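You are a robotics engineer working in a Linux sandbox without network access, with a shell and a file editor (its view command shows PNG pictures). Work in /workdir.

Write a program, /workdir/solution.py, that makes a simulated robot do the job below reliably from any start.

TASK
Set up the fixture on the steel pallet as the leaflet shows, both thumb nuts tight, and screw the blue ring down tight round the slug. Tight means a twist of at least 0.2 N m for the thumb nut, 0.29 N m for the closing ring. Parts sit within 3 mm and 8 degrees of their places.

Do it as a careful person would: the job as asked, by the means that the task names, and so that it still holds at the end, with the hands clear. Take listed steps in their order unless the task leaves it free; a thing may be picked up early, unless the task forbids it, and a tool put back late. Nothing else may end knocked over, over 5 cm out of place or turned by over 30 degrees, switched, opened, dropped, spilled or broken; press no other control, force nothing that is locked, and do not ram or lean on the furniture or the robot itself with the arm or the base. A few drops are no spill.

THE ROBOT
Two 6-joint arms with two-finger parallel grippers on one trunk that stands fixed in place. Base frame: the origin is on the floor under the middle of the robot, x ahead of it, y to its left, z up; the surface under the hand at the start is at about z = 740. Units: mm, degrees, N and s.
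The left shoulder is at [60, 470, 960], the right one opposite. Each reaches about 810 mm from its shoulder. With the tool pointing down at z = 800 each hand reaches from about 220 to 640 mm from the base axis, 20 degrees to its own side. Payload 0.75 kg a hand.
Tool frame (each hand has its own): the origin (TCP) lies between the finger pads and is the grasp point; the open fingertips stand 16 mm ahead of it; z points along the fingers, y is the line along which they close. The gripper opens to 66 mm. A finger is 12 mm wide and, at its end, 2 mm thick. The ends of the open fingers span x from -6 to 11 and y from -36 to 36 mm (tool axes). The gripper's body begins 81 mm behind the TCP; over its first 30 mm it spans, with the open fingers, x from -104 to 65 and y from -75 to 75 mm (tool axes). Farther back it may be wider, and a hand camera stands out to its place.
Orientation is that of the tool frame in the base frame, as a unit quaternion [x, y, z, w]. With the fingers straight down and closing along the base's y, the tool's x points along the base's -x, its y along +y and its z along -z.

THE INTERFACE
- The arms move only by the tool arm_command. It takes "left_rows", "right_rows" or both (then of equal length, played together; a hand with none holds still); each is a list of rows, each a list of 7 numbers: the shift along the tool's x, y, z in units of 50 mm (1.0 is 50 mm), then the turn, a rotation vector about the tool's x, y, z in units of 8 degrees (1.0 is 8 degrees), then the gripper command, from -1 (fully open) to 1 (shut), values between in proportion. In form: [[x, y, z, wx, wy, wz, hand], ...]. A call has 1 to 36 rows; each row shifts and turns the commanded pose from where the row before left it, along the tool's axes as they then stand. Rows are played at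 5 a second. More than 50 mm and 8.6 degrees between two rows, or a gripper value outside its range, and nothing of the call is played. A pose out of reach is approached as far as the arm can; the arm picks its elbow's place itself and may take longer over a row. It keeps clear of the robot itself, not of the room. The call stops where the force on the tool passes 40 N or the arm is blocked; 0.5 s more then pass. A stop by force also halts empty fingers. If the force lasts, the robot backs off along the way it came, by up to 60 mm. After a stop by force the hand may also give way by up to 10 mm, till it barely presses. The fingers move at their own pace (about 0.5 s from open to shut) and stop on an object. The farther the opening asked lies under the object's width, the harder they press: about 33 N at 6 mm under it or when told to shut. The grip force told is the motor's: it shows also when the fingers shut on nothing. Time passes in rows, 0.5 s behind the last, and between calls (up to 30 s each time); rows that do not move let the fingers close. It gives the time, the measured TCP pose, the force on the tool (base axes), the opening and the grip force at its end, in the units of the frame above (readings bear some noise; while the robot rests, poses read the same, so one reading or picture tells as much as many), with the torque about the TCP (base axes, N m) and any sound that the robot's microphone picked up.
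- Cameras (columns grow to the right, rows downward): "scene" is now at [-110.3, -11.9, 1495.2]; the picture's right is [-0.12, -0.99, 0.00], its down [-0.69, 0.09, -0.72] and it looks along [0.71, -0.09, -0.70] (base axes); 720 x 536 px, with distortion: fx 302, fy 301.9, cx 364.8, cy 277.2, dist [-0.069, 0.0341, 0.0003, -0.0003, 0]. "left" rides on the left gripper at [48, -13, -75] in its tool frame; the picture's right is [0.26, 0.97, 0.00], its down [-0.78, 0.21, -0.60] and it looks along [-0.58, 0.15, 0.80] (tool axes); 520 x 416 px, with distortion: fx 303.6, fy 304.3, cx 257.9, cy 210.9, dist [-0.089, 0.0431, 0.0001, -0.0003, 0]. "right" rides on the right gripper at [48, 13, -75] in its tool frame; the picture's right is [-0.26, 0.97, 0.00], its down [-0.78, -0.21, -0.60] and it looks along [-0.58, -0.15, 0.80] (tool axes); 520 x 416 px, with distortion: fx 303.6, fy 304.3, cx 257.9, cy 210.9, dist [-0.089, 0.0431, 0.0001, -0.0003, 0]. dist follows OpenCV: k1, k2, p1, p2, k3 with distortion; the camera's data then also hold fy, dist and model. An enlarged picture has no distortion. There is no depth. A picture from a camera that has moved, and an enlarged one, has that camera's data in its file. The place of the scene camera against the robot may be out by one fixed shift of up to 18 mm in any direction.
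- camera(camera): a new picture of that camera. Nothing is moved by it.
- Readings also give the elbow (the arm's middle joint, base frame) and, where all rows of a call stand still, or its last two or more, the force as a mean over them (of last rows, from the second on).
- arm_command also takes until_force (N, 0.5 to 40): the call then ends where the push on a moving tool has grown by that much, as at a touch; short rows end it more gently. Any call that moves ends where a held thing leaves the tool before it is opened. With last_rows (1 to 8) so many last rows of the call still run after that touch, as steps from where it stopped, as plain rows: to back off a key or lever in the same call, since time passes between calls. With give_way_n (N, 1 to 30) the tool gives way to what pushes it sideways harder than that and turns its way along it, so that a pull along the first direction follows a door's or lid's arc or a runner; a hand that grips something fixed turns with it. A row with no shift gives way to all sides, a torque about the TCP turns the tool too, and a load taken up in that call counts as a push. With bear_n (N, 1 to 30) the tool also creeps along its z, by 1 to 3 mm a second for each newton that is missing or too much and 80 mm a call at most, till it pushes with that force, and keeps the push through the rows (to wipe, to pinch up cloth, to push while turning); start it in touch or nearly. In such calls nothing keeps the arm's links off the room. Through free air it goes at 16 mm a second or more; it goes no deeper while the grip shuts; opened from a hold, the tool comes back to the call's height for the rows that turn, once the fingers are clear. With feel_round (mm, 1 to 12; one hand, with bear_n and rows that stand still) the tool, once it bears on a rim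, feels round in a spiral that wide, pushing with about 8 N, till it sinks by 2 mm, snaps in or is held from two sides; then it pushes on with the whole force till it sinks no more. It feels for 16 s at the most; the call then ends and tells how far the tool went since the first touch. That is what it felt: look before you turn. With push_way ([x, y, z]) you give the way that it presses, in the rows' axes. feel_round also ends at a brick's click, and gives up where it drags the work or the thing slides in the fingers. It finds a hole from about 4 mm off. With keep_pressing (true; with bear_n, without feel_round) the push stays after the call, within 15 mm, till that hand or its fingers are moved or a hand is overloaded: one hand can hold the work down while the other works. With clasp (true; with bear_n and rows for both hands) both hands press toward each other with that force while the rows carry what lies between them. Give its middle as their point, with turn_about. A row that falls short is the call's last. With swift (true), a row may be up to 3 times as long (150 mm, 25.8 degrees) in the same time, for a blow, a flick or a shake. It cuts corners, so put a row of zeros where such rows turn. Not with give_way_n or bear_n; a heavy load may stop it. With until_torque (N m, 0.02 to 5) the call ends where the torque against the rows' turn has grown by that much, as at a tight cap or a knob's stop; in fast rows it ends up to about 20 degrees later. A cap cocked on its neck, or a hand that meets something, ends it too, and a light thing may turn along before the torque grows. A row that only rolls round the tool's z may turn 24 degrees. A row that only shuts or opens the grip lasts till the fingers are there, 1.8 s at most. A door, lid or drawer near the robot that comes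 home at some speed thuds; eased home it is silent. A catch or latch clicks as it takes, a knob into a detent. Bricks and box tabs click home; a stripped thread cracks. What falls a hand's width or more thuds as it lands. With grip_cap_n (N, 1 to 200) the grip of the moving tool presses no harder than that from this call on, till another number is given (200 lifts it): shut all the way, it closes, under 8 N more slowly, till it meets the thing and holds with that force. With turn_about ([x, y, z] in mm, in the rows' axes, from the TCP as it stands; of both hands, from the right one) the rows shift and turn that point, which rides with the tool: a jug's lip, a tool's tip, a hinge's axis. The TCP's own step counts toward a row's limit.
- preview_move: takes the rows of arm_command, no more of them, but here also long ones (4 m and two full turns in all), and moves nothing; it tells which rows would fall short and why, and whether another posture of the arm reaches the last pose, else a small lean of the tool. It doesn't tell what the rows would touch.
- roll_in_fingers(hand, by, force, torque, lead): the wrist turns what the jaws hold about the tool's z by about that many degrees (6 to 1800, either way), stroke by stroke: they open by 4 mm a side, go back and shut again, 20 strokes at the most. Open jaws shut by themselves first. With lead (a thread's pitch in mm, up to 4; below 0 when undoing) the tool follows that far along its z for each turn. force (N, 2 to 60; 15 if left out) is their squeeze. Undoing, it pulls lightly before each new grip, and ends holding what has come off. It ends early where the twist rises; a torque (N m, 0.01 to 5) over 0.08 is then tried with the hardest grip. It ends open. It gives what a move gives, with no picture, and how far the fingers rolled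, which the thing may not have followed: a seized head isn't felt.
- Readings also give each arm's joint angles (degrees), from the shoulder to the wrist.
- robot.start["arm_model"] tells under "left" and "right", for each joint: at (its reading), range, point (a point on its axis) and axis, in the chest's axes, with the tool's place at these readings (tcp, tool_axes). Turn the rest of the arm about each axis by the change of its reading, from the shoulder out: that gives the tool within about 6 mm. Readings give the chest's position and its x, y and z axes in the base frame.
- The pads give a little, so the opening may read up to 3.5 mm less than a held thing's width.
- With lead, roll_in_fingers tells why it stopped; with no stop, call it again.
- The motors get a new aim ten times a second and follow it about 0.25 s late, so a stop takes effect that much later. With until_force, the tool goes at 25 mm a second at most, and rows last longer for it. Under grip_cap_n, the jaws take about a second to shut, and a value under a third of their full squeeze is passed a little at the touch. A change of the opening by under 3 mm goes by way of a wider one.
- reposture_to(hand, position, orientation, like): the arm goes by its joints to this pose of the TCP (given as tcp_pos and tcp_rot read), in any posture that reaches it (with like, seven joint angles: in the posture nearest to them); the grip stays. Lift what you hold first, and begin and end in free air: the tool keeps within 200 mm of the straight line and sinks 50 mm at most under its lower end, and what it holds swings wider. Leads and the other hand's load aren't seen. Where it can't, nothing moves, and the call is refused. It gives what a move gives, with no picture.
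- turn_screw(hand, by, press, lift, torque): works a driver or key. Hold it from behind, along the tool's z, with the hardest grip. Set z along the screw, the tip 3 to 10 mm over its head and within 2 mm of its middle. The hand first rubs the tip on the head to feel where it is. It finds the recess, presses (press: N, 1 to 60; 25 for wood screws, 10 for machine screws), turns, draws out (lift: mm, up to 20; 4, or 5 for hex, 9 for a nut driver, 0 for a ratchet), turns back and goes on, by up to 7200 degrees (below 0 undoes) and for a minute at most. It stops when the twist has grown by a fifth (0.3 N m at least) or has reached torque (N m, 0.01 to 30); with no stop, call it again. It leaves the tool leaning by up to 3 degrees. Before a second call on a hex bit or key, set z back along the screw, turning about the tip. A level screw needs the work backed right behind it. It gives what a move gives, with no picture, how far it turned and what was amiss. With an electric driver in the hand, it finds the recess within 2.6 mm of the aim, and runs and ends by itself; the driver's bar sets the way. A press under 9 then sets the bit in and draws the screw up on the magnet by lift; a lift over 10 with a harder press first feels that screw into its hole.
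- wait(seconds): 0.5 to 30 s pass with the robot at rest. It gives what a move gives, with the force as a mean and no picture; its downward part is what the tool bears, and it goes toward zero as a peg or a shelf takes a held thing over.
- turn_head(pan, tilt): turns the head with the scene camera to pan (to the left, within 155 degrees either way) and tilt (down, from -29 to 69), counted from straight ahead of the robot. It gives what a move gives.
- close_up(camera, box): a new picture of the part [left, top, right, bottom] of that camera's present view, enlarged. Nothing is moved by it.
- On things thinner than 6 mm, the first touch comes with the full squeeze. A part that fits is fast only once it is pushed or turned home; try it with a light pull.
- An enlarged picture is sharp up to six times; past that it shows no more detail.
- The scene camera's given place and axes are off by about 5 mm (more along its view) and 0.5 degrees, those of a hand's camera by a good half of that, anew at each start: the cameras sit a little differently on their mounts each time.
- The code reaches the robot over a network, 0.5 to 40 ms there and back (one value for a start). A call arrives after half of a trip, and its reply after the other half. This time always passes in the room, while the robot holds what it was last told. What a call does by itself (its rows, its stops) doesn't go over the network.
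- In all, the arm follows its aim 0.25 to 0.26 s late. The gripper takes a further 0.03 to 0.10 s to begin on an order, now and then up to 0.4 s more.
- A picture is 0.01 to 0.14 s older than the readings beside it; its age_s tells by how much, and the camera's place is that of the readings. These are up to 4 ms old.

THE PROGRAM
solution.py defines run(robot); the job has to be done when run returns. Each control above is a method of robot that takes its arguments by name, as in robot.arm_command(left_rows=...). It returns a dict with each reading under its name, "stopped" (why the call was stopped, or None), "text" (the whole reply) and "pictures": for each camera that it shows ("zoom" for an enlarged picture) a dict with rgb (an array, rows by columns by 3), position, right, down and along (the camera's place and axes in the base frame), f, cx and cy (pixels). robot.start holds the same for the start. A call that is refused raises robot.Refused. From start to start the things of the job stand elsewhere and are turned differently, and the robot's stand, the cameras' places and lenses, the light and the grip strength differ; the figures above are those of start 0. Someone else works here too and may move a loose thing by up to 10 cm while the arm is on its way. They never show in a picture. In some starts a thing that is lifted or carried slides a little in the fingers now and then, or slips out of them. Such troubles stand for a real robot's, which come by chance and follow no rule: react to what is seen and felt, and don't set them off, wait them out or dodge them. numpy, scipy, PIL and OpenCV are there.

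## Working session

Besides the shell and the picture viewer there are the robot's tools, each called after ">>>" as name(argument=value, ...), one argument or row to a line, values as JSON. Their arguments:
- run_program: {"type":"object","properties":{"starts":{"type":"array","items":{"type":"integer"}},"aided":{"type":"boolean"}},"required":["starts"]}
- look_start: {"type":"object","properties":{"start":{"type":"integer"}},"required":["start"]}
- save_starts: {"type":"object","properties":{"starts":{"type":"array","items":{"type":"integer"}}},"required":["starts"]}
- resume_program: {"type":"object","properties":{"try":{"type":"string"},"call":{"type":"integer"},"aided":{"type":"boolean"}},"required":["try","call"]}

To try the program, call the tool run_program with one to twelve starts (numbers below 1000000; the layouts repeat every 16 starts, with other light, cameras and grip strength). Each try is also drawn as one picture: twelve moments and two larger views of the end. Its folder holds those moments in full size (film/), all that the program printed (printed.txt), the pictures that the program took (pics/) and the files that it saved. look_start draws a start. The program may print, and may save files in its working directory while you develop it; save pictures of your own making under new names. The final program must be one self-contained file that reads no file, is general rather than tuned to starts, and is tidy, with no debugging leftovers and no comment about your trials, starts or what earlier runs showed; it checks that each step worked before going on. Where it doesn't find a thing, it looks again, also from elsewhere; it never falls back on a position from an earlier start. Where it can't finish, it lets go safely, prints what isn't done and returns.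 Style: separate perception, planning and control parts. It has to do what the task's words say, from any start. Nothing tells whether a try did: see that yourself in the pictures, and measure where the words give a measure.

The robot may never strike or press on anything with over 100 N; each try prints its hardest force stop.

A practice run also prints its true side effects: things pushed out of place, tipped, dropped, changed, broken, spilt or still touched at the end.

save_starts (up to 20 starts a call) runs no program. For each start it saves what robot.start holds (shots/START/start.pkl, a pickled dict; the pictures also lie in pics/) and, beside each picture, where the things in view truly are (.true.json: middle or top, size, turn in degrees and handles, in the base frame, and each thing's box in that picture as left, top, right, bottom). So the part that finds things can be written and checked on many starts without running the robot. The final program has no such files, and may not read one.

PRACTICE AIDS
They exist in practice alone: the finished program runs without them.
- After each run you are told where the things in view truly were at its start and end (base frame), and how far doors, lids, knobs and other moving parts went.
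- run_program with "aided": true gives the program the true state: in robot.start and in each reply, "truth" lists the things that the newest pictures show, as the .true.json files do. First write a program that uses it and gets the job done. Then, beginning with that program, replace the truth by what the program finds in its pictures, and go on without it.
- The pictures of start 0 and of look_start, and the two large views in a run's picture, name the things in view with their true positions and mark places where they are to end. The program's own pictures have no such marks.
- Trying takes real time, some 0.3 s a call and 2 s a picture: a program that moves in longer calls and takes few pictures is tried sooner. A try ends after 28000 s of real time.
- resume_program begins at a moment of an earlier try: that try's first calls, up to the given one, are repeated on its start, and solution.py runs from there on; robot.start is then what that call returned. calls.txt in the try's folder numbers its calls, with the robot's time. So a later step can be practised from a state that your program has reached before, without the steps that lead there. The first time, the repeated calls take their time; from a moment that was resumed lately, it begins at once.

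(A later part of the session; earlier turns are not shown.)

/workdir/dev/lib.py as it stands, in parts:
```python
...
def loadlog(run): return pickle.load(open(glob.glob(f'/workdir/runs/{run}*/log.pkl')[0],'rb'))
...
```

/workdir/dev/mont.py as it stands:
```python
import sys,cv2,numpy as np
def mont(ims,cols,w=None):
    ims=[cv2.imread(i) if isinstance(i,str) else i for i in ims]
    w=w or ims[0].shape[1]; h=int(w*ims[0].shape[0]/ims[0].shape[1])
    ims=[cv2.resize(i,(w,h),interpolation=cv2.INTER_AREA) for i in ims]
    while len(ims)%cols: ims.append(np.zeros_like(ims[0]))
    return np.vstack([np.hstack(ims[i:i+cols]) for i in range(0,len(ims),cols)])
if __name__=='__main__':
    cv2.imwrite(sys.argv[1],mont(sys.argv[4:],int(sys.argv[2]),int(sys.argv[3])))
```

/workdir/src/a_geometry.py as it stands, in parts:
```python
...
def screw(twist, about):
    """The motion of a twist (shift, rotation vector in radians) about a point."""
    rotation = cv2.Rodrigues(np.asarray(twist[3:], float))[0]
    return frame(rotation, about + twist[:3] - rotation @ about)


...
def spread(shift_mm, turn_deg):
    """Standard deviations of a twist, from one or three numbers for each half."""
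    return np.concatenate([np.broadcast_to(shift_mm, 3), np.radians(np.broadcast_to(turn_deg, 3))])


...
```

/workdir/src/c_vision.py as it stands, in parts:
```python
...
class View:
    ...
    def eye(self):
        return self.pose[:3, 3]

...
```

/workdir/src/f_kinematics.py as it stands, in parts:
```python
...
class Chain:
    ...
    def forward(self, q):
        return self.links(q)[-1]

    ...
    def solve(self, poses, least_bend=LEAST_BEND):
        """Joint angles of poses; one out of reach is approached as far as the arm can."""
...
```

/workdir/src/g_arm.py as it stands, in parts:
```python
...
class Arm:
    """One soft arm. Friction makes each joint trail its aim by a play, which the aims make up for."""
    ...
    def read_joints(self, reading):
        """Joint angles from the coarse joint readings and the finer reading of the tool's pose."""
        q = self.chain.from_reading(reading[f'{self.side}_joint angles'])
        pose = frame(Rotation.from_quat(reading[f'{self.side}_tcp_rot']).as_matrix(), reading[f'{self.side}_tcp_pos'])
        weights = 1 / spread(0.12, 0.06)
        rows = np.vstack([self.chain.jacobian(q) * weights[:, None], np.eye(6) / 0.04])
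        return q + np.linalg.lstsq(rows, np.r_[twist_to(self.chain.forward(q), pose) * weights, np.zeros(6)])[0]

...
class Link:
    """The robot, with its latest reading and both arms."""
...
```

>>> run_program(
  starts=[3],
  aided=true,
)

```text
start 3: the program ran to its end; ended at 163 s after 168 calls; force stops 0; side effects: none; picture: runs/009_start3/film.png
truly, at the start (base frame, mm): dowel pin middle [308.0, 190.0, 778.0], turned 180.0 degrees; dowel pin middle [443.0, -64.0, 778.0], turned 172.0 degrees; riser plate middle [409.0, 323.0, 765.0], turned -99.0 degrees; chuck body middle [555.0, 125.0, 776.0], turned -80.0 degrees; soft jaw middle [400.0, -85.0, 777.0], turned -90.0 degrees; soft jaw middle [400.0, -160.0, 777.0], turned -90.0 degrees; slim aluminium slug middle [295.0, 109.0, 787.0], turned -136.0 degrees; thumb nut middle [536.0, -202.0, 766.0], turned 107.0 degrees; thumb nut middle [452.0, -105.0, 766.0], turned 51.0 degrees; closing ring middle [294.0, 3.0, 773.0], turned -180.0 degrees; steel pallet middle [400.0, 50.0, 792.0], turned -90.0 degrees; fixture kit board middle [410.0, 50.0, 759.0], turned -90.0 degrees; knurled collet nut middle [490.0, 430.0, 752.0], turned 90.0 degrees; white banded end mill middle [509.0, 499.0, 781.0], turned -90.0 degrees; knurled collet nut middle [556.0, 430.0, 752.0], turned 90.0 degrees
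truly, at the end (base frame, mm): dowel pin middle [308.0, 190.0, 778.0], turned 180.0 degrees; dowel pin middle [443.0, -64.0, 778.0], turned 172.0 degrees; riser plate middle [409.0, 323.0, 765.0], turned -99.0 degrees; chuck body middle [555.0, 125.0, 776.0], turned -80.0 degrees; soft jaw middle [400.0, -85.0, 777.0], turned -90.0 degrees; soft jaw middle [400.0, -160.0, 777.0], turned -90.0 degrees; slim aluminium slug middle [295.0, 109.0, 787.0], turned -136.0 degrees; thumb nut middle [536.0, -202.0, 766.0], turned 107.0 degrees; thumb nut middle [452.0, -105.0, 766.0], turned 51.0 degrees; closing ring middle [294.0, 3.0, 773.0], turned -180.0 degrees; white banded end mill middle [509.0, 499.0, 781.0], turned -90.0 degrees; knurled collet nut middle [490.0, 430.0, 752.0], turned 90.0 degrees; yellow collet middle [509.0, 551.0, 760.0], turned -90.0 degrees; yellow banded spot drill middle [557.0, 499.0, 781.0], turned -90.0 degrees; knurled collet nut middle [556.0, 430.0, 752.0], turned 90.0 degrees; blue collet middle [557.0, 551.0, 760.0], turned -90.0 degrees
real 260 cpu 37
```

```bash
cd /workdir && grep -v "   go " runs/009_start3/log.txt | cut -c1-210 | head -70; grep "   go " runs/009_start3/log.txt | sed -n 3,26p | cut -c1-190
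```

```text
mount [-2.9   1.64  0.15 -0.03  0.24 -0.39]
mount [-0.74  2.22 -1.   -0.37  0.12  0.37]
missing [] [('pallet', array([395.,  51., 793.])), ('board', array([404.,  52., 749.])), ('holder', array([306., 252., 768.])), ('riser', array([405., 324., 764.])), ('chuck', array([550., 126., 776.])), ('ring
CHECKPOINT s 18
left riser cost 0.7380546993723047 10 0.1s
   look1 c21 t32 left d [-3.68  3.67  0.58 -1.    0.58 -0.39] sd [0.34 0.19 0.41 0.08] pallet0.74 board0.77 holder0.86 riser0.78 chuck0.88 ring0.65 slug0.70 nut0.78 pin0.79 1.8s
trim False
   look2 c28 t39 left d [-0.02  0.15  0.02  0.01  0.04  0.03] sd [0.32 0.19 0.36 0.08] pallet0.76 board0.72 holder0.84 riser0.88 chuck0.90 ring0.93 slug0.84 pin0.78 0.4s
   look3 c32 t42 left d [ 0.37  0.79  0.58  0.37 -0.29  0.1 ] sd [0.16 0.13 0.21 0.06] pallet0.82 board0.97 chuck0.85 ring0.84 jaw0.68 jaw0.71 nut0.64 nut0.64 pin0.66 1.0s
left chuck cost 0.2682702883800802 -10 0.1s
   look4 c35 t47 left d [-0.73 -0.06 -0.47 -0.01 -0.05 -0.05] sd [0.98 1.1  0.32 0.17] chuck0.85 0.2s
trim False
   look5 c42 t52 left d [-0.03  0.01 -0.04  0.   -0.02 -0.01] sd [0.86 0.94 0.31 0.15] chuck0.83 0.1s
   look6 c46 t54 left d [-0.23 -0.11  0.1  -0.    0.12  0.16] sd [0.14 0.15 0.17 0.07] pallet0.90 board0.99 chuck0.64 nut0.68 nut0.59 pin0.65 0.6s
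left ring cost 0.001606296955569418 0 0.0s
   look7 c49 t57 left d [ 0.16 -0.27 -0.22  0.01  0.02 -0.05] sd [0.16 0.22 0.2  0.06] pallet0.88 board0.97 ring0.66 jaw0.66 jaw0.59 nut0.77 nut0.61 pin0.84 0.4s
trim False
   look8 c56 t62 left d [ 0.18  0.06  0.26  0.01 -0.02  0.  ] sd [0.16 0.24 0.22 0.06] pallet0.89 board0.91 ring0.70 jaw0.72 jaw0.62 nut0.75 nut0.62 pin0.86 0.4s
   look9 c60 t65 left d [-0.4  -0.19  0.18  0.01  0.02 -0.05] sd [0.11 0.12 0.15 0.05] pallet0.83 board0.99 chuck0.71 ring0.69 nut0.69 nut0.66 pin0.75 0.5s
left slug cost 0.0011681865665904272 0 0.0s
   look10 c63 t68 left d [-0.04  0.16  0.37 -0.    0.02  0.07] sd [0.18 0.21 0.29 0.06] pallet0.77 board0.81 ring0.65 slug0.73 jaw0.69 jaw0.70 nut0.69 nut0.66 pin0.78 pin0.58 0.8s
trim True
   look11 c66 t70 left d [0.17 0.27 0.01 0.05 0.05 0.08] sd [0.15 0.18 0.23 0.05] pallet0.79 board0.88 ring0.74 slug0.75 jaw0.72 jaw0.73 nut0.70 nut0.67 pin0.71 pin0.58 0.5s
   look12 c70 t73 left d [ 0.08 -0.43 -0.3  -0.05 -0.04 -0.09] sd [0.14 0.15 0.2  0.05] pallet0.82 board0.98 chuck0.71 ring0.44 nut0.79 0.7s
left nut cost inf None 0.0s
left nut cost 4.369858536347031 35 0.2s
left pin cost 0.0015218541272667752 0 0.0s
   look13 c73 t77 left d [-0.29  0.17  0.16  0.04  0.05 -0.04] sd [0.12 0.13 0.25 0.07] pallet0.82 board0.77 holder0.91 riser0.86 chuck0.80 pin0.66 0.4s
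trim False
   look14 c80 t83 left d [ 0.2   0.04  0.09 -0.03 -0.03  0.  ] sd [0.1  0.11 0.22 0.06] pallet0.82 board0.78 holder0.91 riser0.85 chuck0.82 pin0.73 0.3s
   look15 c84 t86 left d [ 0.2  -0.19 -0.06 -0.07 -0.04 -0.05] sd [0.14 0.15 0.22 0.06] pallet0.82 board0.98 chuck0.76 ring0.55 0.5s
left pin cost 1.2253237105561585 -27 0.1s
   look16 c87 t89 left d [-0.21  0.35 -0.49  0.11  0.15  0.06] sd [0.21 0.22 0.38 0.09] pallet0.93 board0.83 jaw0.66 jaw0.64 nut0.74 nut0.72 pin0.73 0.4s
trim True
   look17 c93 t94 left d [ 0.03  0.01 -0.09  0.    0.03  0.03] sd [0.2  0.19 0.33 0.09] pallet0.95 board0.90 jaw0.78 jaw0.73 nut0.75 nut0.76 pin0.78 0.4s
   look18 c97 t96 left d [-0.22 -0.24 -0.2  -0.01  0.01 -0.04] sd [0.15 0.22 0.24 0.07] pallet0.89 board0.92 chuck0.71 jaw0.54 jaw0.50 nut0.63 pin0.61 0.7s
[ 0.15  0.02 -0.02 -1.18  0.86  1.14  0.    0.06 -0.03 -0.23 -0.09  0.   -1.61  3.68  0.72  0.95  0.16 -0.13 -0.01 -0.01  0.  ]
right riser cost inf None 0.0s
right chuck cost inf None 0.0s
right ring cost 0.5319471808911043 -15 0.1s
   look19 c101 t105 right d [0. 0. 0. 0. 0. 0.] sd [12.11 13.4   9.11  2.28]  0.1s
trim False
   look20 c108 t110 right d [0. 0. 0. 0. 0. 0.] sd [12.17 13.35  9.33  2.26]  0.0s
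   look21 c112 t112 right d [0. 0. 0. 0. 0. 0.] sd [12.84 12.85 10.99  2.23]  0.9s
right slug cost 0.7573598832860022 -20 0.1s
   look22 c115 t115 right d [0. 0. 0. 0. 0. 0.] sd [12.59 13.06 11.08  2.38]  0.0s
trim True
   look23 c121 t119 right d [0. 0. 0. 0. 0. 0.] sd [12.65 13.08 11.2   2.38]  0.0s
   look24 c125 t121 right d [0. 0. 0. 0. 0. 0.] sd [12.85 12.77 11.42  2.26]  0.9s
right nut cost 0.7751991339718716 -15 0.4s
   look25 c128 t126 right d [0. 0. 0. 0. 0. 0.] sd [13.35 12.5   9.82  1.75]  0.0s
trim False
   look26 c135 t131 right d [0. 0. 0. 0. 0. 0.] sd [13.38 12.56  9.74  1.77]  0.0s
   look27 c139 t134 right d [0. 0. 0. 0. 0. 0.] sd [13.07 13.01 11.36  2.27]  0.9s
right nut cost 0.7016888106771425 -15 0.4s
   look28 c142 t138 right d [0. 0. 0. 0. 0. 0.] sd [13.1  12.93  9.86  1.99]  0.0s
trim False
   look29 c149 t143 right d [0. 0. 0. 0. 0. 0.] sd [13.14 13.01  9.9   1.99]  0.0s
   look30 c153 t146 right d [0. 0. 0. 0. 0. 0.] sd [13.16 13.1  11.61  2.29]  0.9s
right pin cost 3.628551540612249 35 0.1s
right pin cost 0.6298855156613461 -15 0.1s
   look31 c156 t150 right d [0. 0. 0. 0. 0. 0.] sd [13.04 13.15 10.56  2.12]  0.0s
trim False
   look32 c163 t155 right d [0. 0. 0. 0. 0. 0.] sd [13.08 13.23 10.55  2.12]  0.0s
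   look33 c167 t158 right d [0. 0. 0. 0. 0. 0.] sd [13.24 13.07 11.9   2.3 ]  0.9s
[0. 0. 0. 0. 0. 0. 0. 0. 0. 0. 0. 0. 0. 0. 0. 0. 0. 0. 0. 0. 0.]
      go c19 n17 dq [-22.06  33.     2.64  -2.72 -38.08  79.65] err [-0.19  0.98 -0.17 -0.32  0.19  0.07] mm [-2.36 -1.25 -5.65] F [-1.2, 0.0, 1.0]
      go c22 n2 dq [-0.89  2.46 -0.24  1.83 -3.51 -2.45] err [-0.05  0.   -0.33  0.2   0.02  0.27] mm [ 2.17 -0.73  1.26] F [-3.5, 2.2, 0.9]
      go c23 n1 dq [ 0.    0.17  0.   -0.07  0.49 -0.39] err [-0.19 -0.03 -0.07  0.17  0.02 -0.91] mm [ 0.14 -0.95  0.45] F [-3.0, 1.1, 0.7]
      go c24 n1 dq [0.   0.   0.   0.32 0.13 0.31] err [-0.04 -0.   -0.   -0.04 -0.04  0.57] mm [ 0.02 -0.4   0.04] F [-1.1, 0.3, 1.2]
      go c25 n1 dq [ 0.    0.    0.    0.14  0.05 -0.61] err [ 0.01 -0.   -0.03  0.14  0.04  0.13] mm [0.23 0.33 0.13] F [-1.5, 0.3, 0.2]
      go c26 n1 dq [ 0.    0.    0.   -0.16  0.   -0.14] err [ 0.01  0.02 -0.04 -0.31  0.41 -0.16] mm [-1.36 -0.21 -0.01] F [-3.1, 1.5, -0.3]
      go c29 n13 dq [-31.27  33.12 -71.88   8.8   48.89 -42.03] err [-0.13 -0.15  1.43  0.86 -0.49 -0.25] mm [-0.75  4.06 -5.09] F [-6.4, 9.4, -1.7]
      go c33 n11 dq [ 18.91  -2.85   8.3   -7.49 -24.56 -35.17] err [ 0.25  0.77 -0.61 -0.92  0.53  0.39] mm [-0.69  0.08 -4.86] F [2.1, -1.8, -1.6]
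      go c36 n2 dq [-0.2   1.66 -0.3   0.9  -2.01 -0.37] err [-0.23 -0.11 -0.69  0.25  0.22 -0.07] mm [ 1.33 -2.86  5.01] F [-7.2, 4.5, 0.9]
      go c37 n1 dq [ 0.    0.44  0.    0.41  0.48 -0.4 ] err [-0.01 -0.32  0.39 -0.09 -0.46 -0.1 ] mm [ 0.17 -0.66  1.41] F [-5.3, 3.7, 0.4]
      go c38 n1 dq [0.   0.14 0.   0.13 0.07 0.  ] err [-0.01  0.21 -0.2   0.13  0.4  -0.03] mm [-0.59  0.78 -1.34] F [-4.6, 3.5, -0.2]
      go c39 n1 dq [ 0.    0.   -0.22 -0.09  0.    0.  ] err [-0.02  0.03  0.15  0.1   0.02  0.03] mm [-0.63  0.61 -1.21] F [-5.4, 4.2, 1.1]
      go c40 n1 dq [ 0.    0.   -0.19 -0.05  0.   -0.02] err [ 0.01  0.15 -0.56 -0.27  0.3  -0.01] mm [ 0.59 -1.38  1.47] F [-9.0, 5.4, -0.3]
      go c43 n7 dq [-16.3  -17.14  21.21   0.69  -4.21  -6.73] err [-0.22  0.35  0.31  0.65 -0.27 -0.26] mm [-0.8   0.76 -4.83] F [5.4, -6.2, -0.3]
      go c47 n5 dq [-11.74   6.17  -3.98  -1.78   7.3    3.31] err [-0.07 -0.07  0.01  0.4  -0.08 -0.39] mm [ 0.72 -0.04  0.61] F [-3.4, 6.9, -0.6]
      go c50 n4 dq [ 0.07  1.63  1.12 -0.39 -2.63  0.35] err [ 0.09 -0.31  0.54  0.27 -0.39  0.17] mm [1.1  1.52 0.22] F [-0.3, -1.3, 1.7]
      go c51 n1 dq [ 0.    0.    0.   -0.5  -0.21  0.  ] err [ 0.1   0.2   0.21 -0.27 -0.08  0.1 ] mm [-0.59  1.25 -2.8 ] F [0.7, -2.2, 1.6]
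      go c52 n1 dq [ 0.    0.   -0.54  0.    0.45  0.12] err [ 0.02  0.03 -0.31 -0.02  0.74 -0.11] mm [-0.28  0.89  1.18] F [-3.2, 7.2, -2.0]
      go c53 n1 dq [ 0.    0.13  0.    0.   -0.38  0.11] err [ 0.07  0.17 -0.44 -0.09  0.09  0.06] mm [ 1.1  -1.38  0.58] F [-2.4, 4.2, 1.4]
      go c54 n1 dq [ 0.    0.    0.   -0.1   0.46  0.1 ] err [ 0.01 -0.    0.03  0.01 -0.54 -0.09] mm [ 0.93 -1.48 -0.11] F [0.1, 0.9, 0.9]
      go c57 n6 dq [ 12.08  -0.33 -10.27   0.64  10.71  -2.58] err [-0.03  0.19 -0.68 -0.06  0.66 -0.01] mm [-0.05 -0.69  1.63] F [-1.0, -1.0, -1.9]
      go c61 n8 dq [ -5.97 -20.86  37.45   0.08 -16.73   6.28] err [ 0.16 -0.59  0.78  0.03 -0.67  0.31] mm [0.32 1.92 0.91] F [4.4, -5.3, -0.8]
      go c64 n4 dq [-0.18  2.53  0.47 -0.02 -2.53 -0.24] err [-0.05 -0.   -0.13  0.02  0.2   0.14] mm [-0.19 -0.27  0.62] F [1.3, -0.1, 2.5]
      go c67 n8 dq [  6.05  17.72 -42.32   0.02  24.41  -6.45] err [ 0.32  0.39 -0.03 -0.07 -0.17  0.23] mm [ 2.42  1.53 -3.58] F [-5.6, 6.5, -1.4]
```

```bash
cd /workdir/dev && cat > t12.py <<'EOF'
from lib import *
import matplotlib
EOF
python3 t12.py 2>&1 | tail -1; cat > t12.py <<'EOF'
from lib import *
from scipy.optimize import least_squares
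D=pickle.load(open(glob.glob(f'/workdir/runs/{sys.argv[1]}*/log.pkl')[0],'rb'))
st=pickle.load(open(f'/workdir/shots/{sys.argv[2]}/start.pkl','rb'))
class R: start=st
k=Link(R); side=sys.argv[3]; a=[a for a in k.arms if a.side==side][0]
rel=[np.eye(4)];Q=[a.q];NR=[0];T=[0]
for n,kw,r in D['rec']:
    if side+'_rows' in kw:
        P=rel[-1]
        for row in kw[side+'_rows']: P=P@screw(np.array(row[:6])*spread(50.,8.),0*Z)
        rel.append(P); Q.append(a.read_joints(r)); NR.append(len(kw[side+'_rows'])); T.append(r['t'])
Q=np.array(Q); rel=np.array(rel); P0=a.chain.forward(Q[0])
def U(x): return a.chain.solve(P0@screw(x*spread(1,1),0*Z)@rel,0)-Q
x=least_squares(lambda x:(U(x)/Arm.PLAY).ravel(),np.zeros(6)).x; print(x)
u=U(x); A=u+Q
for i in range(int(sys.argv[4]),int(sys.argv[5])):
    print(i,NR[i],'|'.join(f'{A[i,j]-A[i-1,j]:6.2f}{Q[i,j]-Q[i-1,j]:7.2f}{u[i,j]:6.2f} ' for j in range(6)))
EOF
python3 t12.py 009 3 left 4 50
```

```text
ModuleNotFoundError: No module named 'matplotlib'
[ 0.42  0.74 -6.55  0.59 -0.77 -0.03]
4 18 -22.49 -22.20 -0.12 | 34.88  33.82 -0.29 |  2.81   2.65  0.18 | -2.91  -3.12  0.15 |-37.90 -37.92 -0.16 | 79.57  79.81  0.18 
5 3  -0.89  -0.94 -0.07 |  2.46   2.47 -0.29 | -1.24  -0.57 -0.48 |  2.23   2.02  0.35 | -3.51  -3.49 -0.18 | -2.84  -2.18 -0.48 
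6 2   0.00  -0.19  0.11 |  0.17   0.14 -0.27 |  0.00  -0.07 -0.41 | -0.43   0.11 -0.19 |  1.09   0.51  0.39 | -0.39  -1.31  0.44 
7 2   0.00  -0.04  0.16 |  0.00  -0.00 -0.26 |  0.00  -0.00 -0.40 |  0.68   0.28  0.21 |  0.12   0.09  0.43 |  0.67   0.87  0.24 
8 2   0.00   0.01  0.14 | -0.00  -0.00 -0.26 |  0.00  -0.03 -0.38 |  0.14   0.28  0.07 |  0.05   0.08  0.39 | -0.97  -0.48 -0.25 
9 2   0.00   0.01  0.14 | -0.00   0.02 -0.28 |  0.00  -0.04 -0.34 | -0.52  -0.47  0.03 | -0.00   0.41 -0.02 | -0.14  -0.30 -0.10 
10 14 -31.71 -31.39 -0.19 | 33.14  32.96 -0.10 |-71.45 -70.45 -1.34 |  9.75   9.66  0.12 | 49.00  48.41  0.58 |-42.25 -42.28 -0.06 
11 12  19.33  19.17 -0.03 | -5.08  -2.08 -3.10 |  9.43   7.70  0.39 | -8.52  -8.41  0.01 |-25.22 -24.03 -0.61 |-35.02 -34.78 -0.30 
12 3  -0.55  -0.43 -0.15 |  4.02   1.55 -0.63 | -1.42  -0.99 -0.03 |  1.28   1.15  0.15 | -1.95  -1.79 -0.77 | -0.38  -0.45 -0.24 
13 2  -0.00  -0.01 -0.14 |  0.44   0.12 -0.30 | -0.01   0.39 -0.43 |  0.41   0.33  0.23 |  1.08   0.01  0.30 | -0.40  -0.49 -0.14 
14 2   0.00  -0.01 -0.13 |  0.14   0.35 -0.52 |  0.00  -0.20 -0.23 |  0.13   0.26  0.11 |  0.07   0.46 -0.10 | -0.00  -0.03 -0.11 
15 2   0.00  -0.02 -0.11 | -0.00   0.03 -0.55 | -0.40  -0.06 -0.57 | -0.46   0.01 -0.35 | -0.00   0.02 -0.12 |  0.00   0.03 -0.13 
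16 2   0.00   0.01 -0.11 | -0.00   0.15 -0.70 | -0.19  -0.75 -0.01 | -0.05  -0.31 -0.09 | -0.00   0.30 -0.42 | -0.03  -0.03 -0.13 
17 8 -16.49 -16.53 -0.07 |-19.17 -16.80 -3.08 | 22.19  21.53  0.66 |  1.58   1.33  0.16 | -4.47  -4.48 -0.40 | -7.05  -6.99 -0.19 
18 6 -11.81 -11.82 -0.06 |  8.51   6.09 -0.66 | -4.99  -3.97 -0.36 | -1.73  -1.37 -0.20 |  7.90   7.22  0.28 |  3.47   2.92  0.36 
19 5   0.43   0.15  0.21 |  1.63   1.32 -0.35 |  2.12   1.66  0.09 | -0.40  -0.12 -0.49 | -3.23  -3.02  0.07 |  0.35   0.52  0.20 
20 2   0.00   0.10  0.11 |  0.00   0.20 -0.55 |  0.00   0.21 -0.11 | -0.50  -0.77 -0.21 | -0.21  -0.29  0.15 | -0.00   0.10  0.09 
21 2   0.00   0.02  0.09 |  0.01   0.03 -0.57 | -1.35  -0.85 -0.61 |  0.00  -0.02 -0.19 |  1.05   1.18  0.02 |  0.21   0.01  0.30 
22 2  -0.00   0.07  0.02 |  0.36   0.30 -0.51 | -0.01  -0.44 -0.18 | -0.00  -0.09 -0.10 | -0.98  -0.29 -0.67 |  0.11   0.17  0.24 
23 2   0.00   0.01  0.00 |  0.00  -0.00 -0.51 |  0.00   0.03 -0.21 | -0.22  -0.09 -0.23 |  1.06  -0.08  0.48 |  0.10   0.01  0.33 
24 7  12.37  12.06  0.32 | -2.46  -0.13 -2.83 |-10.89 -10.95 -0.15 |  0.65   0.58 -0.16 | 10.79  11.37 -0.10 | -2.80  -2.59  0.12 
25 9  -6.33  -5.80 -0.21 |-20.79 -21.45 -2.18 | 38.36  38.23 -0.01 |  0.26   0.11 -0.01 |-17.33 -17.40 -0.04 |  6.64   6.58  0.18 
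26 5  -0.19  -0.22 -0.17 |  4.81   2.53  0.10 |  0.47   0.34  0.12 | -0.01  -0.01 -0.01 | -2.51  -2.32 -0.22 | -0.59  -0.10 -0.31 
27 9   6.49   6.37 -0.05 | 17.81  18.11 -0.20 |-43.50 -42.35 -1.03 | -0.10  -0.05 -0.06 | 25.12  24.24  0.66 | -6.43  -6.22 -0.52 
28 11   1.95   1.94 -0.04 |-29.62 -27.61 -2.21 | 58.37  56.97  0.38 | -0.51  -0.58  0.01 |-30.75 -29.63 -0.46 |  2.58   2.20 -0.14 
29 5   0.23   0.24 -0.04 |  5.22   3.08 -0.07 |  1.07   1.17  0.28 |  0.87   0.50  0.38 | -3.89  -3.84 -0.51 |  0.06   0.22 -0.30 
30 2  -0.00   0.02 -0.06 |  0.00   0.04 -0.12 |  0.00   0.03  0.25 |  0.00   0.07  0.31 | -0.32  -0.46 -0.37 | -0.49  -0.30 -0.50 
31 2   0.00  -0.00 -0.06 |  0.00  -0.01 -0.11 |  0.00   0.03  0.21 | -0.44  -0.28  0.14 | -0.00  -0.05 -0.32 |  0.58   0.21 -0.12 
32 2   0.00   0.02 -0.08 | -0.00   0.18 -0.28 |  0.00   0.01  0.20 |  0.48   0.41  0.21 |  0.00  -0.02 -0.29 |  0.02  -0.01 -0.08 
33 2  -0.00  -0.03 -0.05 | -2.55  -0.66 -2.18 |  0.01   0.14  0.08 | -0.68  -0.41 -0.06 |  0.77   0.16  0.31 |  0.07   0.01 -0.02 
34 11  -2.82  -2.57 -0.30 | 27.70  25.99 -0.46 |-57.01 -56.59 -0.35 |  0.72   0.31  0.35 | 31.15  31.39  0.06 | -2.90  -2.41 -0.51 
35 9  -2.12  -2.36 -0.06 |  2.83   3.01 -0.65 |  7.10   6.10  0.65 | -4.22  -3.48 -0.39 |-36.40 -35.70 -0.64 | 15.09  14.33  0.25 
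36 3   0.47   0.25  0.16 |  3.22   3.10 -0.53 | -4.05  -3.04 -0.37 | -0.64  -1.13  0.10 | -0.62  -0.46 -0.80 |  0.52   0.77  0.00 
37 2   0.00   0.02  0.13 |  0.12   0.06 -0.47 | -0.00  -0.03 -0.34 | -0.07   0.02 -0.00 | -0.15  -0.40 -0.55 |  0.27   0.10  0.17 
38 2   0.00   0.00  0.13 | -0.00   0.01 -0.48 |  0.00   0.00 -0.34 | -0.20   0.09 -0.30 |  0.96  -0.00  0.41 |  0.27   0.13  0.31 
39 2   0.00  -0.01  0.14 |  0.00   0.03 -0.51 | -0.00  -0.02 -0.32 | -0.30  -0.22 -0.38 |  0.34   0.38  0.37 |  0.16   0.08  0.39 
40 9   0.93   0.93  0.15 |-26.64 -24.60 -2.55 | 33.58  33.11  0.14 | 10.37  10.11 -0.12 | -9.11  -8.50 -0.25 |-20.38 -20.11  0.12 
41 15  53.16  53.29  0.02 |-40.49 -41.41 -1.63 | 20.53  20.64  0.04 | -6.79  -6.99  0.09 | 47.81  47.01  0.55 | 11.55  11.81 -0.14 Traceback (most recent call last):
  File "/workdir/dev/t12.py", line 18, in <module>
    print(i,NR[i],'|'.join(f'{A[i,j]-A[i-1,j]:6.2f}{Q[i,j]-Q[i-1,j]:7.2f}{u[i,j]:6.2f} ' for j in range(6)))
            ~~^^^
IndexError: list index out of range
```

```bash
cd /workdir/dev && cat > t13.py <<'EOF'
from lib import *
L=loadlog('007'); st=L[0][2]
st=dict(st,pictures=pickle.load(open('/workdir/shots/1/start.pkl','rb'))['pictures'])
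class R: start=st
k=Link(R)
for a in k.arms:
    side=a.side; rel=[np.eye(4)];Q=[a.q];NR=[0]
    for n,kw,r in L[1:]:
        if side+'_rows' in kw:
            P=rel[-1]
            for row in kw[side+'_rows']: P=P@screw(np.array(row[:6])*spread(50.,8.),0*Z)
            rel.append(P); Q.append(a.read_joints(r)); NR.append(len(kw[side+'_rows']))
    Q=np.array(Q); rel=np.array(rel); P0=a.chain.forward(Q[0]); A=a.chain.solve(P0@rel,0); u=A-Q
    if side=='right' or len(Q)>80: continue
    print(side,len(Q))
    for i in range(max(1,len(Q)-42),len(Q)): print(i,NR[i],'|'.join(f'{A[i,j]-A[i-1,j]:6.2f}{Q[i,j]-Q[i-1,j]:7.2f}{u[i,j]:6.2f} ' for j in range(6)))
EOF
python3 t13.py; sed -n '/ramp/,$p' e3.py | head -20; tail -12 e3.py
```

```text
left 26
1 2   1.01   1.02 -0.01 | -0.22   0.01 -0.23 | 15.27  14.57  0.70 | -0.07  -0.01 -0.06 |-15.72 -15.00 -0.72 |  1.02   1.10 -0.08 
2 3   0.00   0.13 -0.13 |  0.00  -0.02 -0.21 |  0.00   0.41  0.29 |  0.00  -0.06 -0.01 |  0.00  -0.49 -0.24 |  0.00   0.05 -0.13 
3 14   0.00  -0.08 -0.05 |  0.00  -0.06 -0.15 |  0.00   0.23  0.06 |  0.00   0.06 -0.07 |  0.00  -0.29  0.06 |-90.00 -89.95 -0.18 
4 20   0.00  -0.05  0.00 |  0.00  -0.03 -0.12 |  0.00  -0.00  0.06 |  0.00   0.07 -0.14 |  0.00   0.09 -0.03 |135.00 134.48  0.34 
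5 14   0.00   0.01 -0.01 |  0.00   0.03 -0.16 |  0.00  -0.04  0.10 |  0.00  -0.10 -0.04 |  0.00   0.08 -0.11 | 90.00  90.32  0.03 
6 10  -2.34  -2.14 -0.21 | -0.16  -0.12 -0.20 |-19.52 -18.51 -0.91 | -0.00  -0.14  0.09 | 19.68  19.00  0.57 |-77.33 -76.99 -0.31 
7 5   0.00   0.00 -0.21 |  0.00  -0.01 -0.19 |  0.00  -0.31 -0.59 |  0.00  -0.02  0.11 |  0.00   0.19  0.38 |  0.00  -0.10 -0.21 
8 5   0.00  -0.05 -0.16 |  0.00  -0.01 -0.18 |  0.00  -0.08 -0.51 |  0.00   0.11  0.00 |  0.00   0.02  0.36 |  0.00  -0.09 -0.13 
9 5   0.00  -0.15 -0.01 |  0.00   0.00 -0.19 |  0.00  -0.07 -0.44 |  0.00   0.10 -0.10 |  0.00   0.01  0.36 |  0.00  -0.19  0.06 
10 5   0.00  -0.00 -0.01 |  0.00  -0.00 -0.19 |  0.00  -0.05 -0.39 |  0.00  -0.12  0.02 |  0.00   0.07  0.29 |  0.00   0.00  0.06 
11 4   0.00  -0.02  0.01 |  0.00  -0.00 -0.19 |  0.00  -0.02 -0.37 |  0.00   0.08 -0.06 |  0.00  -0.03  0.32 |  0.00  -0.01  0.06 
12 3   0.57   0.49  0.09 | 13.11  12.33  0.59 | -6.52  -6.76 -0.13 |  0.00  -0.07  0.01 | -6.58  -5.58 -0.69 | -9.43  -8.98 -0.39 
13 11  12.64  12.77 -0.04 | 20.47  20.66  0.40 |-37.48 -37.60 -0.01 |  0.01  -0.30  0.33 | 17.00  16.34 -0.02 | 92.65  91.96  0.31 
14 22 -19.35  -6.49-12.90 | 10.57   6.99  3.98 |-18.76 -12.70 -6.08 | -0.02   0.19  0.11 |  8.19   5.90  2.27 |-179.35 -57.98-121.06 
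15 11   5.83   0.01 -7.08 |-46.58   0.32-42.92 | 93.35  -0.80 88.07 |  2.32  -0.20  2.63 |-66.71   0.29-64.72 | 84.25   0.51-37.33 
16 4  14.56  -0.02  7.50 | 18.80  -0.00-24.12 |-33.48   0.52 54.08 | -2.33   0.02  0.28 | 29.60  -0.27-34.85 |  6.14   0.06-31.25 
17 4   0.13   7.56  0.07 |-11.78 -26.33 -9.57 | 38.04  64.68 27.44 | -0.88 -21.14 20.54 |-51.26 -54.43-31.69 |  0.92  20.21-50.54 
18 9   8.38  -0.86  9.31 | 26.21  26.67-10.03 |-66.40 -61.89 22.92 |  0.93  12.12  9.34 | 70.19  45.77 -7.27 | 67.58  17.13 -0.09 
19 9  -5.52  -5.07  8.86 |-16.94 -22.43 -4.54 | 29.97  44.47  8.43 |  1.16   3.07  7.43 |  6.94  -1.10  0.77 |-65.66 -61.53 -4.22 
20 8 -16.36 -15.84  8.35 |-21.93 -23.42 -3.05 | 54.44  56.87  5.99 | 37.56  35.53  9.46 |-65.92 -71.91  6.75 |-78.89 -76.01 -7.11 
21 9  -5.46  -5.97  8.86 | 41.76  45.17 -6.46 |-85.64-102.66 23.02 |-38.33 -33.63  4.76 | 72.33  86.44 -7.35 | 77.24  71.31 -1.19 
22 3  -6.79  -6.43  8.50 |-17.21 -22.75 -0.92 | 37.36  52.43  7.95 | -1.79  -0.48  3.45 |-20.20 -28.10  0.54 | -6.38  -3.50 -4.07 
23 6   7.54   6.97  9.07 |-12.89 -11.95 -1.86 | 31.36  32.55  6.76 | -1.36 -15.72 17.81 |-58.37 -58.82  0.99 |  9.44  21.87-16.50 
24 3 -10.60  -3.17  1.65 | -6.00  -4.29 -3.57 | 18.51  10.69 14.58 | 24.28  -1.78 43.87 |-11.67  -8.79 -1.89 |-33.44  -2.08-47.86 
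25 11  64.01  56.63  9.03 |-33.00 -23.71-12.86 |-10.94  -5.74  9.38 |-21.50  10.53 11.84 | 68.02  62.14  3.99 | 24.53 -17.58 -5.75 
    x.go(h,[330,-300,950],tool(0))
    x.view(h,[450,-135,777],190,20,25); x.zoom(h,258,211,4)
    x.view(h,[450,-135,777],190,140,0); x.zoom(h,258,211,4)
    x.go(h,[400,-60,900],tool(45))
    q=C[h].solve(lib.frame(x.cmd[h][1].as_matrix(),x.cmd[h][0]))
    def goq(q,**kw):
        T=C[h].forward(q); x.go(h,T[:3,3],Rot.from_matrix(T[:3,:3]),**kw)
    for sg in (-1,1,-1):
        for i in range(9):
            q=q+sg*np.array([.15,.45,-.25,.25,.25,.25]); goq(q)
    x.call('wait',seconds=1); x.call('wait',seconds=2); x.call('wait',seconds=5)
    save()
```

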